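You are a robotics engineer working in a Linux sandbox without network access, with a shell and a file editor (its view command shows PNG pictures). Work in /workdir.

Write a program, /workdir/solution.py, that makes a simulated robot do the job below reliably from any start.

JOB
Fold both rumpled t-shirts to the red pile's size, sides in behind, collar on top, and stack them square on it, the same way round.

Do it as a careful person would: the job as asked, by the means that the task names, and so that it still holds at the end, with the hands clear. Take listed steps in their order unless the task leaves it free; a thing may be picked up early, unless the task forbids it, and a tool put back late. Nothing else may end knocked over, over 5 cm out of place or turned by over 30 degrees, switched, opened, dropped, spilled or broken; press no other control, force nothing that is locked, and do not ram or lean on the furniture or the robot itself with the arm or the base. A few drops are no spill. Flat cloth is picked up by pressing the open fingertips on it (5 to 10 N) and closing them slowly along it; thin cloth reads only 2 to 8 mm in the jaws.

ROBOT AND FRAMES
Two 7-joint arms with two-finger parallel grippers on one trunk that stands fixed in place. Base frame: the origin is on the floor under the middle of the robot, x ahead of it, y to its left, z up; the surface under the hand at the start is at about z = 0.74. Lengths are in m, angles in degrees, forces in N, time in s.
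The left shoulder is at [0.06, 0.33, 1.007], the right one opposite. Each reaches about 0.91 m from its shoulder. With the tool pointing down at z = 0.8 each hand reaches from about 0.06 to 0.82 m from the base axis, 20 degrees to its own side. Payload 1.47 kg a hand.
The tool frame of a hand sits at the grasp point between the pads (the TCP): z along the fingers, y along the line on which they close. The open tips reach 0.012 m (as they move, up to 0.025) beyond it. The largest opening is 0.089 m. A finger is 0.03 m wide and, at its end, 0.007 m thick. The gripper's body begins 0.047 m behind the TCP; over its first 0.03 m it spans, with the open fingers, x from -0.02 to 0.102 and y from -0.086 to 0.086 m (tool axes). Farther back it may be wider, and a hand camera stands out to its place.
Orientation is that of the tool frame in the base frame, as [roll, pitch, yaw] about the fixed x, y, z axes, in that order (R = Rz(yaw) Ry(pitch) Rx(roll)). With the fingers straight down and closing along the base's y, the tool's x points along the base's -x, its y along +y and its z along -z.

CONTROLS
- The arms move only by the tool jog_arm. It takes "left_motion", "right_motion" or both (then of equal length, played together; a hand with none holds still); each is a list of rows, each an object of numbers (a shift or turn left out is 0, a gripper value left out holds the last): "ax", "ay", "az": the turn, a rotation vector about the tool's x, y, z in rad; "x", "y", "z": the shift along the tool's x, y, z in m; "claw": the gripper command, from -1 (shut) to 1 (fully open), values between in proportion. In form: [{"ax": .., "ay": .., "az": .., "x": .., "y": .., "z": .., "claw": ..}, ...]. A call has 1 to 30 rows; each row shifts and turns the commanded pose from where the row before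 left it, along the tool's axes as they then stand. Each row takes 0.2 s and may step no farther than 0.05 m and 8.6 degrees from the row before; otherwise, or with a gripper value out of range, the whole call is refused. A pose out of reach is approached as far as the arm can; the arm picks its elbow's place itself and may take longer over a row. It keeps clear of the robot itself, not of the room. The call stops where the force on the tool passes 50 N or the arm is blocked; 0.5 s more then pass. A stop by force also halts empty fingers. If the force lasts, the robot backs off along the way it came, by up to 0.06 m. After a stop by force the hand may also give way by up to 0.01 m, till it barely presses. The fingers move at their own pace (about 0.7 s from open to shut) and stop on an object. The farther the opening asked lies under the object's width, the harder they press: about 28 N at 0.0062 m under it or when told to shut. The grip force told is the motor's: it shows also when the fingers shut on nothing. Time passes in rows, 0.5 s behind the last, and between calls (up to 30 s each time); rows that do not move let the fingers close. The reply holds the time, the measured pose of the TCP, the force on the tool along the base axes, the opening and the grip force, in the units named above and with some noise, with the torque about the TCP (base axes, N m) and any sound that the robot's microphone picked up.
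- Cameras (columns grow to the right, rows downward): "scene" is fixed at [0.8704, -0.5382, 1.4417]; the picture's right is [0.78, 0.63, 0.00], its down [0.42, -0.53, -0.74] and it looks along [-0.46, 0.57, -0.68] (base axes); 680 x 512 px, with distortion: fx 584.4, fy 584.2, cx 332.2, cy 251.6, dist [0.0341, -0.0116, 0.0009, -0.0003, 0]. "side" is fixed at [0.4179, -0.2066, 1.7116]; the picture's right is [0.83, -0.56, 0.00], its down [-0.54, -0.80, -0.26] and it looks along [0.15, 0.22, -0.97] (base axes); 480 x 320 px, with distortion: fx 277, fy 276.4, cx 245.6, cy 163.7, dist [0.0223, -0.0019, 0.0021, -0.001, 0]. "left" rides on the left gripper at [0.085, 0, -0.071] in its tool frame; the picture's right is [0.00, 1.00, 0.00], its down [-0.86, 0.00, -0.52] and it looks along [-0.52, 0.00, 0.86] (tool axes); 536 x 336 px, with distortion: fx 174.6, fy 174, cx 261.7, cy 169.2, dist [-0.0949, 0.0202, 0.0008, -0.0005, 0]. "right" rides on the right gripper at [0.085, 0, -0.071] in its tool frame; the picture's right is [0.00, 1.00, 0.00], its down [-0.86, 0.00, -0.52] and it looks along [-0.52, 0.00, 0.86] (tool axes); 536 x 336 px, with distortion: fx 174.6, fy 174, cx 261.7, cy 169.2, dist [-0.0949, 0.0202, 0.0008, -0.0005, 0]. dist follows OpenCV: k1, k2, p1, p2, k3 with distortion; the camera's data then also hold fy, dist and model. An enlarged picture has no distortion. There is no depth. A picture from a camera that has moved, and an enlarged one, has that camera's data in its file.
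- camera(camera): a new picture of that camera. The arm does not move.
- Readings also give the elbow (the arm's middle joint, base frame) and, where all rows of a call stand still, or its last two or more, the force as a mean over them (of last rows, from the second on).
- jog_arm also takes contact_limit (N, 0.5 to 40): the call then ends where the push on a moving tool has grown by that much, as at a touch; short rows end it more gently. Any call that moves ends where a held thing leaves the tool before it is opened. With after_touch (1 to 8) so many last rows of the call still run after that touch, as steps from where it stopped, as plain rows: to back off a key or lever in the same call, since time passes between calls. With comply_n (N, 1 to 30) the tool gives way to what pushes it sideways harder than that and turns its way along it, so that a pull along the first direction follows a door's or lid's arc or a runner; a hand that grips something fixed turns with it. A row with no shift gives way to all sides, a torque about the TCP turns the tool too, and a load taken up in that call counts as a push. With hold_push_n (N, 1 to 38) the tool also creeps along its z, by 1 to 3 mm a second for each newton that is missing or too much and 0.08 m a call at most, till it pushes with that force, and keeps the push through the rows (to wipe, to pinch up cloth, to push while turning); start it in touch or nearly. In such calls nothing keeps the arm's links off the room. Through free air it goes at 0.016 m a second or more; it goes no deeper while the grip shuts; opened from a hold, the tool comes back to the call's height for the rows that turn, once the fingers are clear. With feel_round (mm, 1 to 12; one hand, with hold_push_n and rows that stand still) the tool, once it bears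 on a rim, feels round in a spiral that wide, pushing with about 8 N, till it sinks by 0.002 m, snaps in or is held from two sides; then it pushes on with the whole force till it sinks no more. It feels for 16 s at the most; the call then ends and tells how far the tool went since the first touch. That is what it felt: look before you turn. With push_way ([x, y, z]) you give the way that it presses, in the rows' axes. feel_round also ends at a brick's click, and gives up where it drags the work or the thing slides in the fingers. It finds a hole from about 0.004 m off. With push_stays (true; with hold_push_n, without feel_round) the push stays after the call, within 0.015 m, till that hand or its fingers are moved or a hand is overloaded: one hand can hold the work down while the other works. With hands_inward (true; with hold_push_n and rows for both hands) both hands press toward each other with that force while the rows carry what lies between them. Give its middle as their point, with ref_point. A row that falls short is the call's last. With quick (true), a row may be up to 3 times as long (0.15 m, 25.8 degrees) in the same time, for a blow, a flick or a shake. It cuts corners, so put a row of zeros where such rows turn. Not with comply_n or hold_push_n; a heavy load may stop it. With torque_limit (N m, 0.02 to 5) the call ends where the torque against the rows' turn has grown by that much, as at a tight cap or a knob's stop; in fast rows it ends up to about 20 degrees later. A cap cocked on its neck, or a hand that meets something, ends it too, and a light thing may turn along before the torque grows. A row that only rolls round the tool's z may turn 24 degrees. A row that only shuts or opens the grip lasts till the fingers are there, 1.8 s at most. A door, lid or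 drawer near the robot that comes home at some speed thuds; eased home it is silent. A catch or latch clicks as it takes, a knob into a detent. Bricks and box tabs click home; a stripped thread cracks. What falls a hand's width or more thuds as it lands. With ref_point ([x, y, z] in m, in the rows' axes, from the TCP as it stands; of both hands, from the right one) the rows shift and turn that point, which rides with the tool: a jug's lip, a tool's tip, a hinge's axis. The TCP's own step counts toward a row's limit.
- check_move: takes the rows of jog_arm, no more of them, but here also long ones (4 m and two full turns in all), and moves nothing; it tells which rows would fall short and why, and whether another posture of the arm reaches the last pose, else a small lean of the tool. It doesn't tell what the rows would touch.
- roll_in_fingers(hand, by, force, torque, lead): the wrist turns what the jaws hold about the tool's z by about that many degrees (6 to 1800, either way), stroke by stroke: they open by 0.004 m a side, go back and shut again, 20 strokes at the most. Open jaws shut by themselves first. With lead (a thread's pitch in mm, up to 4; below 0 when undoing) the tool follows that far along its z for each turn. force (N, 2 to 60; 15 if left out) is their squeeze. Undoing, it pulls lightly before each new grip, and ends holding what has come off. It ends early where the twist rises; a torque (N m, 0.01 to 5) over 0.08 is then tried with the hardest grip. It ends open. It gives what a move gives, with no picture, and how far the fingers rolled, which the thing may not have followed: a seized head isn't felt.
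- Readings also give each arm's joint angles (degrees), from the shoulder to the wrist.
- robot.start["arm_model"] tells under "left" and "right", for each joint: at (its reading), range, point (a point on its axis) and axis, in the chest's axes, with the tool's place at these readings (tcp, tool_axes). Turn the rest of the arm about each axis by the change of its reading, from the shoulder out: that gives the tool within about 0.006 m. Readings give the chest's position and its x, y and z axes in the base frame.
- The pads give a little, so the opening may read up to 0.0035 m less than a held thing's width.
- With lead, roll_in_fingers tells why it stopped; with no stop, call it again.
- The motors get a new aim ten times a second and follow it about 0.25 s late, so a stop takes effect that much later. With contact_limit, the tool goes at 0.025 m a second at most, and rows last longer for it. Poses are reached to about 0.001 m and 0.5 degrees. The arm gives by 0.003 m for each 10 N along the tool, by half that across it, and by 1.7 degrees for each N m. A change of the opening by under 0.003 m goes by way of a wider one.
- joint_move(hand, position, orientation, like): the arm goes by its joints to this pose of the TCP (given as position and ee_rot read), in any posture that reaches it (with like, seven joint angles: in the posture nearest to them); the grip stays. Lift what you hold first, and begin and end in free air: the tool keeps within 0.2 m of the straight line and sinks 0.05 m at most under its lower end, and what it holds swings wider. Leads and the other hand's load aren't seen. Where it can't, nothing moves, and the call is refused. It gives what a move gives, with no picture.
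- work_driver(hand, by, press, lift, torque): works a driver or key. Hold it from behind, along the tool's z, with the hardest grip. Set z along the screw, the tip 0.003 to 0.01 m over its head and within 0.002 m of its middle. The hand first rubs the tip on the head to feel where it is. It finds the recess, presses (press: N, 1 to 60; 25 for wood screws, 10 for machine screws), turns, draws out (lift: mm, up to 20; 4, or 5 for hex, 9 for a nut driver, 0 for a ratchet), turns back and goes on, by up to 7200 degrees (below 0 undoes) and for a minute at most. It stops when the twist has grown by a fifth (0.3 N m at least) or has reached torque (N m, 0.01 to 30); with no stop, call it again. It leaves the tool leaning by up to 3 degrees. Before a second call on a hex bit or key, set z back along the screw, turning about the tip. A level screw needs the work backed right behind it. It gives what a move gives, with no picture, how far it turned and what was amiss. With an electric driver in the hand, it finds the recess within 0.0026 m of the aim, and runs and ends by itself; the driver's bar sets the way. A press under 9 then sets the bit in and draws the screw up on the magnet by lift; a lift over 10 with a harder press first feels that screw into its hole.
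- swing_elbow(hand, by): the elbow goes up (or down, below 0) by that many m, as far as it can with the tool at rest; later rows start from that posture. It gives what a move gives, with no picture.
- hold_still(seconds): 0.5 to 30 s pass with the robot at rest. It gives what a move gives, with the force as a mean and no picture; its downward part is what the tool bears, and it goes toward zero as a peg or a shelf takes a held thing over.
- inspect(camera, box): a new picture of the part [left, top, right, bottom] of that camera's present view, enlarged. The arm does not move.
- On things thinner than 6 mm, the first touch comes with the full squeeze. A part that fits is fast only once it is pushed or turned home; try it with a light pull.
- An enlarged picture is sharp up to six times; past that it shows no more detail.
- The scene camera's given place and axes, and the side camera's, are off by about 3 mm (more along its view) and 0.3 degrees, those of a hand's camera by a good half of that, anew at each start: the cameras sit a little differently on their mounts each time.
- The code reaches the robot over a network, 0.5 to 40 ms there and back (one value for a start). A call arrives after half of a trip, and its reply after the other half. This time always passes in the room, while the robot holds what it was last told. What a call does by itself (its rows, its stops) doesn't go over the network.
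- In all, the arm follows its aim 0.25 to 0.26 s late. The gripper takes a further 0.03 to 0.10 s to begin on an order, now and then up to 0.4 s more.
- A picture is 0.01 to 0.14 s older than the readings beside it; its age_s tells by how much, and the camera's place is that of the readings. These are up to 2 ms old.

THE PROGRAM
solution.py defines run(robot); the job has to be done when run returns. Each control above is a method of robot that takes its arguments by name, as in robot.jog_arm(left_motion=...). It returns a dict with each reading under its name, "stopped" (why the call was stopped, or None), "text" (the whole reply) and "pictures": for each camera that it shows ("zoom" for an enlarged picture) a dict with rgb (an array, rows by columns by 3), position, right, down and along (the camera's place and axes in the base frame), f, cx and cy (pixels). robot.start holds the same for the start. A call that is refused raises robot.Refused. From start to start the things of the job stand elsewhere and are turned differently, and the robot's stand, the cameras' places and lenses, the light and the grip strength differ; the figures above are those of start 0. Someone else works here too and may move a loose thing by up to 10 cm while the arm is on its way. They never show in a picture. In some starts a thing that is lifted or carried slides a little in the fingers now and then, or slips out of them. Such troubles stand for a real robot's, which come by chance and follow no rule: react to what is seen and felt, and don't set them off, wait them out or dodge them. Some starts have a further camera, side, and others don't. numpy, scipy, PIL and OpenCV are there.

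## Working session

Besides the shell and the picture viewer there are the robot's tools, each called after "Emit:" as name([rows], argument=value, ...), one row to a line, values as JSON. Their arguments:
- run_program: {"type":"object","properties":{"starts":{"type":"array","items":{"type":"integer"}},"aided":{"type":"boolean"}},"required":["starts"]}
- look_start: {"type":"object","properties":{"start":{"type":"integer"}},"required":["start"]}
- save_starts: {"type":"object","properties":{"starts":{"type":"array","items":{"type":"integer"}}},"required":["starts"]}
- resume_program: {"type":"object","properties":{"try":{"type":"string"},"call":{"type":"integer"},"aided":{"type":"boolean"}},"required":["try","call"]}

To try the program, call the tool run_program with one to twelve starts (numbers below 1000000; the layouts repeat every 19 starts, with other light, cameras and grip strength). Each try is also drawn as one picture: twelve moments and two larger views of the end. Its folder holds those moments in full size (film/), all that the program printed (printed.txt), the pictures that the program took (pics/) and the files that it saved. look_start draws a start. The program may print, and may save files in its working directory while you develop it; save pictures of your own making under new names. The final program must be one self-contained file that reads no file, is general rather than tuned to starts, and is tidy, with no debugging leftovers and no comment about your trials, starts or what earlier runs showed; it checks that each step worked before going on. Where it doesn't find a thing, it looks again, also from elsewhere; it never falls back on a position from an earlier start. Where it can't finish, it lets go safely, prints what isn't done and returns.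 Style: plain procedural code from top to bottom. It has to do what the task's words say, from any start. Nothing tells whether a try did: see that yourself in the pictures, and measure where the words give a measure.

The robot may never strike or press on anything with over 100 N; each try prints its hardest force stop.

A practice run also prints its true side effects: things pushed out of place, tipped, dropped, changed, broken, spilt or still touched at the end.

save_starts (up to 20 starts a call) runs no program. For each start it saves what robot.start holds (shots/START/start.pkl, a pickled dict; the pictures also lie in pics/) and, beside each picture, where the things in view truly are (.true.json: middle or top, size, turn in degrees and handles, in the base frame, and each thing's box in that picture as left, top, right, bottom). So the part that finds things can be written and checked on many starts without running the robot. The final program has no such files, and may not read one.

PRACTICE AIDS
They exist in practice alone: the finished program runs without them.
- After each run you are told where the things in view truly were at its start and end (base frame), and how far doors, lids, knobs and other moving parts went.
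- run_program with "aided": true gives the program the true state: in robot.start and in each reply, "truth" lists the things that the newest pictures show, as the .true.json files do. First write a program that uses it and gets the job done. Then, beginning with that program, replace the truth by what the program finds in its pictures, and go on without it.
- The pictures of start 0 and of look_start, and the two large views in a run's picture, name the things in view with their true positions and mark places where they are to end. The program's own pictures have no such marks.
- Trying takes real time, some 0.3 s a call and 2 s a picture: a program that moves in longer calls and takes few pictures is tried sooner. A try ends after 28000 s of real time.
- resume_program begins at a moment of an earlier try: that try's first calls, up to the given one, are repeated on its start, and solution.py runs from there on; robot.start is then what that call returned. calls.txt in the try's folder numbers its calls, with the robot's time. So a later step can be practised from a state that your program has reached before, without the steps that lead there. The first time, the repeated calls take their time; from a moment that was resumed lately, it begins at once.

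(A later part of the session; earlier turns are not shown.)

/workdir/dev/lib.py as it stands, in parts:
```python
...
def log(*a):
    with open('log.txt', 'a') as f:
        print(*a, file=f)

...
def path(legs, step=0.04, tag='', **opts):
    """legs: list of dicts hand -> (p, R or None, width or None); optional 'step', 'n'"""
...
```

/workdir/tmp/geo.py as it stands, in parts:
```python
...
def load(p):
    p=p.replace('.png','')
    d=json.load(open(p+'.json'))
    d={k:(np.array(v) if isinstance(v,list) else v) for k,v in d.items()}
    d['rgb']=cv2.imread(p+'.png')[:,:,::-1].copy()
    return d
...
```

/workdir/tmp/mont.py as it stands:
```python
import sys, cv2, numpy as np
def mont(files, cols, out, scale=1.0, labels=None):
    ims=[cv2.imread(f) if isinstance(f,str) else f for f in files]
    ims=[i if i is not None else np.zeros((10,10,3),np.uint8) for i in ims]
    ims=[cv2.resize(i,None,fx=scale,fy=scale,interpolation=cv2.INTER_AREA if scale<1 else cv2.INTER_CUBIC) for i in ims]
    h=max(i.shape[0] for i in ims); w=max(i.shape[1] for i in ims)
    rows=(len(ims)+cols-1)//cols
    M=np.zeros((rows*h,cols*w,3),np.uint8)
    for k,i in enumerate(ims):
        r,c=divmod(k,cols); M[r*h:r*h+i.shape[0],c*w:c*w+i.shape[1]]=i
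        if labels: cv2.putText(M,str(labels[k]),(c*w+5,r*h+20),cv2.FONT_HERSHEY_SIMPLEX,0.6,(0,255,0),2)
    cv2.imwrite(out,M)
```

View /workdir/tmp/b.png

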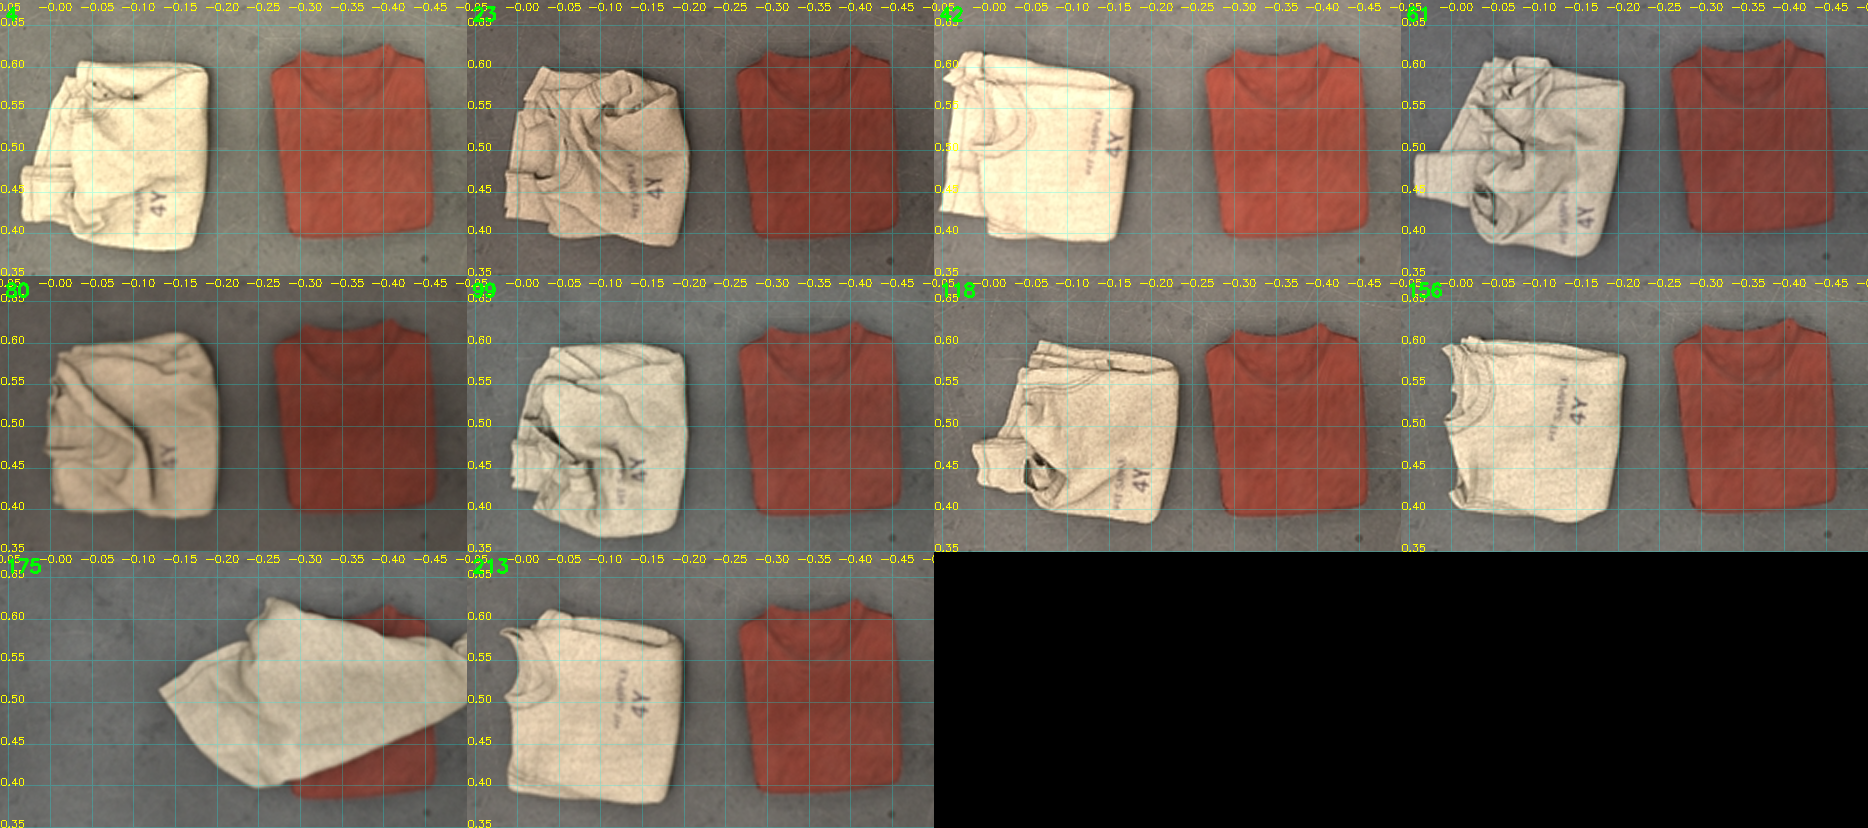

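View /workdir/tmp/a.png

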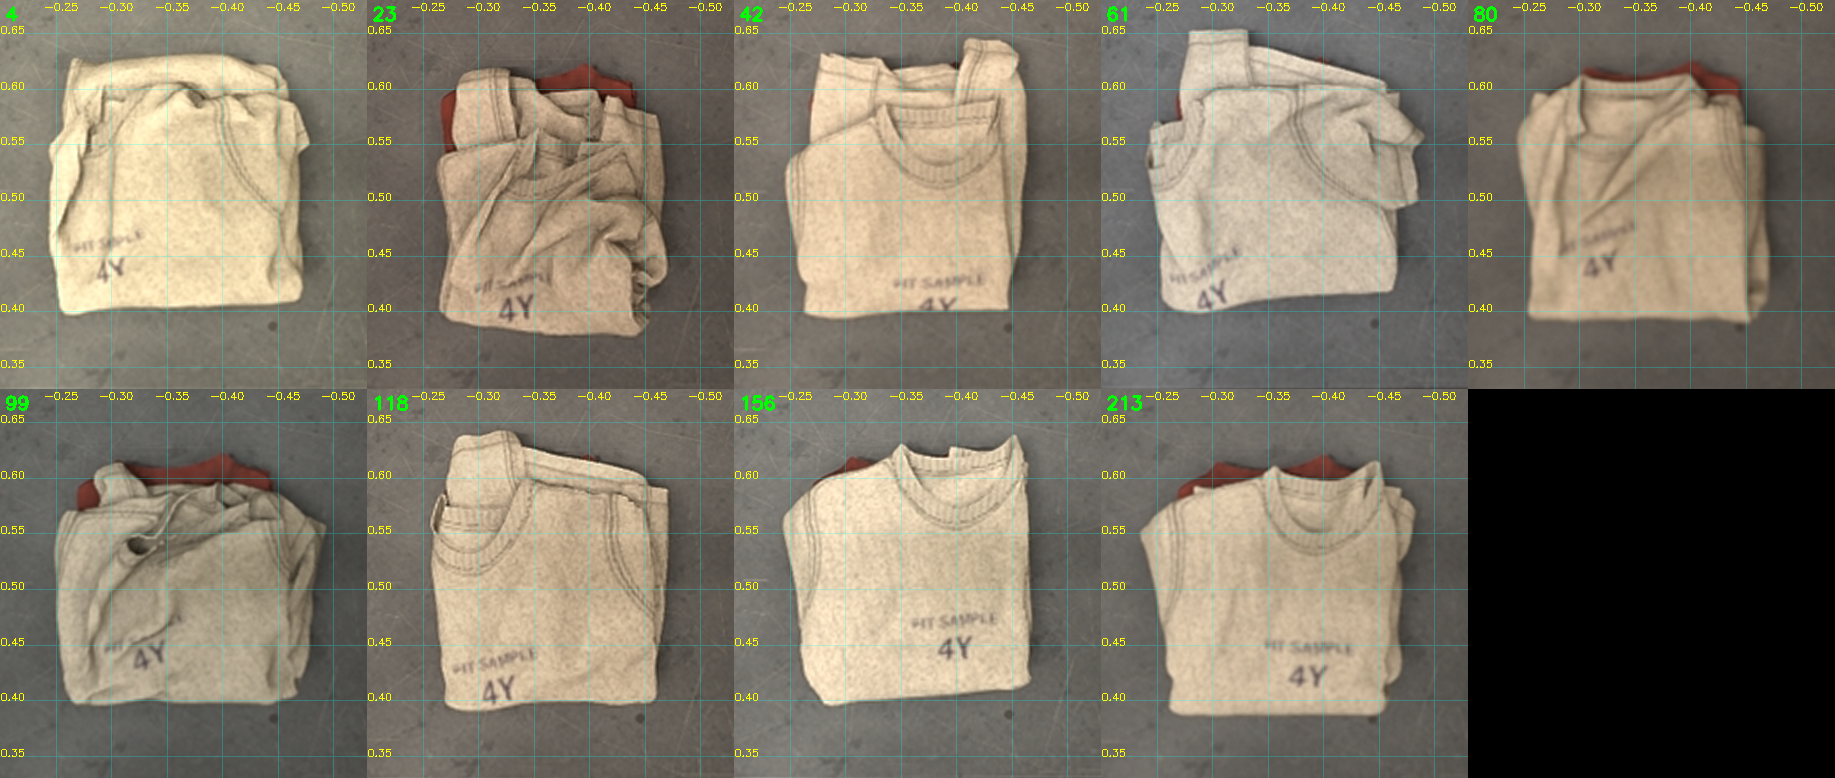

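```bash
cd /workdir; mkdir -p src; cat > src/see.py <<'E'
import numpy as np
import cv2

TABLE = 0.74
RES = 0.0015
GX, GY = np.meshgrid(np.arange(0.12, 1.0, RES), np.arange(-0.9, 0.65, RES), indexing='ij')


def unit(deg):
    return np.array([np.cos(np.radians(deg)), np.sin(np.radians(deg))])


def heading(v):
    return np.degrees(np.arctan2(v[1], v[0]))


def wrap(deg):
    return (deg + 180) % 360 - 180


def project(pic, points):
    """Pixel column and row of base-frame points, and whether they show clear of the hand's own fingers."""
    d = points - pic['position']
    depth = np.maximum(d @ pic['along'], 1e-3)
    x, y = d @ pic['right'] / depth, d @ pic['down'] / depth
    r2 = x * x + y * y
    seen = (r2 < 4) & ((y < 0.15) | ((abs(x) < 0.32) & (y < 0.55)))
    if 'dist' in pic:
        k1, k2, p1, p2, k3 = pic['dist']
        r2 = np.minimum(r2, 4)
        gain = 1 + k1 * r2 + k2 * r2 ** 2 + k3 * r2 ** 3
        x, y = x * gain + 2 * p1 * x * y + p2 * (r2 + 2 * x * x), y * gain + p1 * (r2 + 2 * y * y) + 2 * p2 * x * y
    u, v = pic['f'] * x + pic['cx'], pic.get('fy', pic['f']) * y + pic['cy']
    rows, cols = pic['rgb'].shape[:2]
    return u, v, seen & (u >= 0) & (u <= cols - 1) & (v >= 0) & (v <= rows - 1)


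def top_view(pic, height):
    """The picture laid onto the level plane at that height over the table, with a mask for each kind of thing."""
    u, v, seen = project(pic, np.stack([GX, GY, np.full_like(GX, TABLE + height)], -1))
    rgb = cv2.remap(pic['rgb'].astype('f4'), u.astype('f4'), v.astype('f4'), cv2.INTER_LINEAR)
    r, g, b = cv2.split(cv2.GaussianBlur(rgb, (0, 0), 0.8) + 1)
    view = {'rgb': rgb, 'grey': (r + g) / 2, 'seen': seen}
    view['red'] = seen & (r > 1.7 * g) & (r > 35)
    view['basket'] = seen & (b > 1.35 * r) & (b > 30)
    view['yellow'] = seen & (b < 0.66 * g) & (r > 50) & ~view['red']
    plain = seen & ~(view['red'] | view['basket'] | view['yellow'])
    level = np.percentile(g[plain & (GX > 0.4)], 30)
    bright = np.percentile(g[plain], 98.5)
    view['cream'] = plain & (g > max(1.4 * level, 0.45 * level + 0.5 * bright))
    view['table'] = plain & ~view['cream']
    return view


def outline(mask):
    """The largest patch's outline, anticlockwise, as evenly spaced base-frame points; None if there is none."""
    mask = cv2.morphologyEx(mask.astype('u1'), cv2.MORPH_CLOSE, np.ones((3, 3)))
    mask = cv2.morphologyEx(mask, cv2.MORPH_OPEN, np.ones((3, 3)))
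    found = cv2.findContours(mask, cv2.RETR_EXTERNAL, cv2.CHAIN_APPROX_NONE)[0]
    best = max(found, key=cv2.contourArea, default=None)
    if best is None or cv2.contourArea(best) * RES ** 2 < 0.006:
        return None
    cols, rows = best[:, 0].T
    ring = np.c_[GX[rows, cols], GY[rows, cols]]
    ring = (np.roll(ring, 1, 0) + ring + np.roll(ring, -1, 0)) / 3
    if cv2.contourArea(ring.astype('f4'), True) < 0:
        ring = ring[::-1]
    ring = np.vstack([ring, ring[:1]])
    run = np.r_[0, np.cumsum(np.linalg.norm(np.diff(ring, axis=0), axis=1))]
    at = np.arange(0, run[-1], RES)
    return np.c_[np.interp(at, run, ring[:, 0]), np.interp(at, run, ring[:, 1])]


def sample(image, points):
    rows, cols = (points[..., 0] - GX[0, 0]) / RES, (points[..., 1] - GY[0, 0]) / RES
    return cv2.remap(image.astype('f4'), np.atleast_2d(cols).astype('f4'), np.atleast_2d(rows).astype('f4'), cv2.INTER_LINEAR)


def bends(ring, arm):
    """How sharply the outline turns at each point, in degrees; outward corners are positive."""
    n = round(arm / RES)
    return wrap(heading((np.roll(ring, -n, 0) - ring).T) - heading((ring - np.roll(ring, n, 0)).T))


def straight_run(ring, start, way):
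    """Direction and length of the straight piece of outline that begins at that index."""
    edge = ring[(start + way * np.arange(4, 170)) % len(ring)]
    n = 12
    while n < len(edge):
        along = unit(heading(edge[n] - edge[0]))
        if abs((edge[:n] - edge[0]) @ [-along[1], along[0]]).max() > 0.004:
            break
        n += 2
    chord = edge[max(n - 8, 10)] - edge[0]
    return unit(heading(chord)), (n + 2) * RES


def stitch_depth(view, corner, along, inward):
    """How much darker than its surroundings the darkest line is that runs just inside an edge."""
    s, t = np.meshgrid(np.arange(0.025, 0.085, RES), np.arange(0.004, 0.034, 0.001), indexing='ij')
    profile = np.log(sample(view['grey'], corner + s[..., None] * along + t[..., None] * inward)).mean(0)
    return (np.minimum(profile[:-10], profile[10:]) - profile[5:-5]).max()


def hem_corners(view, ring):
    """Square corners where a stitched edge meets a plain one, the clearest first."""
    bend = bends(ring, 0.024)
    found = []
    for i in np.flatnonzero((bend > 60) & (bend >= np.max([np.roll(bend, k) for k in range(-12, 13)], 0))):
        edges = [straight_run(ring, i, 1), straight_run(ring, i, -1)]
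        if abs(edges[0][0] @ edges[1][0]) > 0.4:
            continue
        depth = [stitch_depth(view, ring[i], edges[k][0], edges[1 - k][0]) for k in (0, 1)]
        k = int(np.argmax(depth))
        (hem, hem_length), (side, side_length) = edges[k], edges[1 - k]
        score = min(hem_length, 0.14) * 2 + min(side_length, 0.14) + min(depth[k] - depth[1 - k], 0.03)
        found.append({'at': ring[i], 'hem': hem, 'side': side, 'hem_length': hem_length, 'side_length': side_length,
                      'stitch': depth[k], 'other': depth[1 - k], 'score': score})
    return sorted(found, key=lambda c: -c['score'])


def fold_line_holds(ring, corner):
    """The places on the hem and on the shoulder where this side of the shirt is to be folded, or None."""
    inward = corner['hem']
    up = np.array([-inward[1], inward[0]])
    up *= np.sign(up @ corner['side'])
    up = unit(heading(up + corner['side']))
    inward = unit(heading(inward - (inward @ up) * up))
    rise, depth = (ring - corner['at']) @ up, (ring - corner['at']) @ inward
    band = (depth > 0.04) & (depth < 0.15)
    top = band & (rise > rise[band].max() - 0.07)
    if not 0.28 < rise[band].max() < 0.48:
        return None
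    bend = np.where(top & (depth > 0.07), bends(ring, 0.015), -180)
    tip = np.argmax(bend)
    line = depth[tip] - 0.038 if bend[tip] > 25 else 0.06
    near = top & (abs(depth - line) < 0.008)
    if not near.any():
        return None
    shoulder = corner['at'] + line * inward + (rise[near].max() - 0.02) * up
    hem = corner['at'] + 0.055 * corner['hem'] + 0.014 * up
    return hem, shoulder, up, inward, ring[tip], bend[tip]
E
cat > tmp/t1.py <<'E'
import sys,glob; sys.path.insert(0,'/workdir/tmp'); sys.path.insert(0,'/workdir/src')
from geo import load, mont
from see import *
def draw(view,box,marks,ring=None,scale=1.0):
    im=view['rgb'][:,:,::-1].astype('u1').copy()
    px=lambda p:(int(round((p[1]-GY[0,0])/RES)),int(round((p[0]-GX[0,0])/RES)))
    if ring is not None:
        for p in ring[::2]: im[px(p)[1],px(p)[0]]=(0,255,0)
    for p,c in marks: cv2.circle(im,px(p),3,c,-1)
    a,b=px((box[0],box[2])),px((box[1],box[3]))
    return cv2.resize(im[max(a[1],0):b[1],max(a[0],0):b[0]][::-1,::-1],None,fx=scale,fy=scale,interpolation=cv2.INTER_AREA)
if __name__=='__main__':
  for name,k,h,out in [('cream',0,0.005,'a'),('yellow',1,0.01,'b')]:
    ims=[];lab=[]
    for r in sorted(glob.glob('/workdir/runs/01[12]_*'),key=lambda s:int(s.split('start')[-1])):
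        view=top_view(load(sorted(glob.glob(r+'/pics/*zoom.png'))[k]),h)
        ring=outline(view[name]); cs=hem_corners(view,ring); c=cs[0]
        H=fold_line_holds(ring,c)
        print(r[-7:],name,' | '.join('%.2f %.2f st %.3f %.3f sc %.2f'%(c['hem_length'],c['side_length'],c['stitch'],c['other'],c['score']) for c in cs[:2]), H and (round(H[5]), np.round((H[1]-c['at'])@H[3],3)))
        m=ring.mean(0)
        ims.append(draw(view,(m[0]-.23,m[0]+.23,m[1]-.21,m[1]+.21),[(c['at'],(255,0,0))]+([(H[0],(0,0,255)),(H[1],(0,0,255)),(H[4],(255,0,255))] if H else []),ring,0.9)); lab.append(r.split('start')[-1])
    mont(ims,8,'/workdir/tmp/%s.png'%out,1,lab)
E
python3 tmp/t1.py
```

```text
_start0 cream 0.14 0.20 st 0.097 0.011 sc 0.44 | 0.10 0.09 st 0.088 0.006 sc 0.32 (30, np.float64(0.085))
_start1 cream 0.14 0.15 st 0.086 0.006 sc 0.45 | 0.10 0.10 st 0.078 0.008 sc 0.34 (27, np.float64(0.054))
_start2 cream 0.14 0.16 st 0.111 0.010 sc 0.45 | 0.08 0.07 st 0.020 0.019 sc 0.23 (87, np.float64(0.105))
_start3 cream 0.15 0.16 st 0.102 0.005 sc 0.45 | 0.10 0.08 st 0.097 0.009 sc 0.32 (24, np.float64(0.06))
_start4 cream 0.14 0.20 st 0.082 0.006 sc 0.45 | 0.10 0.07 st 0.040 0.000 sc 0.30 (23, np.float64(0.06))
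_start5 cream 0.14 0.20 st 0.111 0.012 sc 0.45 | 0.10 0.09 st 0.098 0.007 sc 0.32 (27, np.float64(0.084))
_start6 cream 0.14 0.19 st 0.123 0.016 sc 0.45 | 0.10 0.07 st 0.109 0.008 sc 0.31 (139, np.float64(0.107))
_start7 cream 0.14 0.21 st 0.124 0.010 sc 0.45 | 0.10 0.10 st 0.108 0.007 sc 0.32 (32, np.float64(0.087))
_start8 cream 0.14 0.19 st 0.111 0.011 sc 0.45 | 0.10 0.07 st 0.087 0.007 sc 0.30 (141, np.float64(0.106))
_start9 cream 0.14 0.15 st 0.111 0.010 sc 0.45 | 0.07 0.10 st 0.099 0.008 sc 0.26 (83, np.float64(0.107))
start10 cream 0.14 0.19 st 0.101 0.012 sc 0.45 | 0.10 0.07 st 0.097 0.004 sc 0.30 (89, np.float64(0.112))
start11 cream 0.14 0.20 st 0.129 0.011 sc 0.45 | 0.10 0.09 st 0.115 0.005 sc 0.32 (27, np.float64(0.083))
start12 cream 0.14 0.20 st 0.123 0.011 sc 0.45 | 0.10 0.09 st 0.067 0.003 sc 0.31 (26, np.float64(0.081))
start13 cream 0.14 0.20 st 0.124 0.010 sc 0.45 | 0.10 0.08 st 0.116 0.008 sc 0.30 (29, np.float64(0.083))
start14 cream 0.14 0.15 st 0.104 0.012 sc 0.45 | 0.10 0.07 st 0.087 0.006 sc 0.30 (27, np.float64(0.084))
start15 cream 0.14 0.19 st 0.115 0.011 sc 0.45 | 0.10 0.07 st 0.102 0.007 sc 0.31 (27, np.float64(0.086))
start16 cream 0.14 0.20 st 0.106 0.008 sc 0.45 | 0.10 0.09 st 0.094 0.007 sc 0.32 (140, np.float64(0.102))
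start17 cream 0.14 0.19 st 0.113 0.007 sc 0.45 | 0.10 0.09 st 0.105 0.009 sc 0.32 (40, np.float64(0.084))
start18 cream 0.14 0.19 st 0.089 0.009 sc 0.45 | 0.10 0.07 st 0.085 0.005 sc 0.30 (30, np.float64(0.086))
start19 cream 0.14 0.20 st 0.125 0.015 sc 0.44 | 0.14 0.10 st 0.125 -0.003 sc 0.40 (30, np.float64(0.084))
start38 cream 0.13 0.20 st 0.100 0.010 sc 0.43 | 0.10 0.11 st 0.091 0.008 sc 0.34 (27, np.float64(0.085))
start57 cream 0.13 0.20 st 0.083 0.006 sc 0.43 | 0.10 0.09 st 0.047 0.003 sc 0.32 (28, np.float64(0.082))
_start0 yellow 0.19 0.10 st 0.121 0.012 sc 0.42 | 0.06 0.10 st 0.045 -0.017 sc 0.26 (20, np.float64(0.06))
_start1 yellow 0.20 0.11 st 0.111 0.010 sc 0.42 | 0.10 0.05 st -0.006 -0.024 sc 0.28 (37, np.float64(0.076))
_start2 yellow 0.20 0.11 st 0.142 0.010 sc 0.42 | 0.06 0.10 st 0.070 -0.016 sc 0.25 (42, np.float64(0.072))
_start3 yellow 0.20 0.11 st 0.132 0.012 sc 0.42 | 0.06 0.10 st 0.043 -0.019 sc 0.25 (31, np.float64(0.068))
_start4 yellow 0.20 0.11 st 0.119 0.010 sc 0.42 | 0.06 0.10 st 0.053 -0.019 sc 0.26 (31, np.float64(0.067))
_start5 yellow 0.20 0.10 st 0.150 0.013 sc 0.42 | 0.06 0.10 st 0.056 -0.015 sc 0.26 (26, np.float64(0.069))
_start6 yellow 0.20 0.11 st 0.139 0.012 sc 0.42 | 0.11 0.11 st 0.032 0.005 sc 0.37 (44, np.float64(0.068))
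_start7 yellow 0.20 0.11 st 0.116 0.012 sc 0.42 | 0.06 0.10 st 0.048 -0.014 sc 0.26 (26, np.float64(0.073))
_start8 yellow 0.20 0.11 st 0.141 0.010 sc 0.42 | 0.06 0.10 st 0.061 -0.014 sc 0.25 (40, np.float64(0.074))
_start9 yellow 0.20 0.11 st 0.118 0.010 sc 0.42 | 0.06 0.10 st 0.040 -0.011 sc 0.25 (42, np.float64(0.078))
start10 yellow 0.20 0.11 st 0.106 0.009 sc 0.42 | 0.06 0.10 st 0.034 -0.014 sc 0.25 (41, np.float64(0.072))
start11 yellow 0.20 0.10 st 0.146 0.015 sc 0.42 | 0.06 0.10 st 0.065 -0.017 sc 0.26 (22, np.float64(0.06))
start12 yellow 0.20 0.11 st 0.140 0.011 sc 0.42 | 0.06 0.10 st 0.055 -0.013 sc 0.25 (27, np.float64(0.068))
start13 yellow 0.20 0.11 st 0.126 0.012 sc 0.42 | 0.06 0.10 st 0.066 -0.020 sc 0.26 (30, np.float64(0.073))
start14 yellow 0.20 0.11 st 0.146 0.012 sc 0.42 | 0.06 0.10 st 0.064 -0.017 sc 0.26 (24, np.float64(0.06))
start15 yellow 0.20 0.11 st 0.112 0.009 sc 0.42 | 0.06 0.10 st 0.052 -0.019 sc 0.26 (42, np.float64(0.071))
start16 yellow 0.20 0.11 st 0.166 0.013 sc 0.42 | 0.09 0.06 st 0.084 0.004 sc 0.26 (46, np.float64(0.078))
start17 yellow 0.20 0.11 st 0.140 0.013 sc 0.42 | 0.06 0.10 st 0.069 -0.018 sc 0.26 (41, np.float64(0.07))
start18 yellow 0.20 0.11 st 0.098 0.009 sc 0.42 | 0.06 0.11 st 0.036 -0.014 sc 0.25 None
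start19 yellow 0.20 0.10 st 0.127 0.012 sc 0.42 | 0.06 0.10 st 0.062 -0.017 sc 0.26 (24, np.float64(0.06))
start38 yellow 0.20 0.10 st 0.158 0.014 sc 0.42 | 0.06 0.11 st 0.071 -0.018 sc 0.26 (18, np.float64(0.06))
start57 yellow 0.19 0.10 st 0.124 0.009 sc 0.42 | 0.06 0.10 st 0.053 -0.017 sc 0.26 (20, np.float64(0.06))
```

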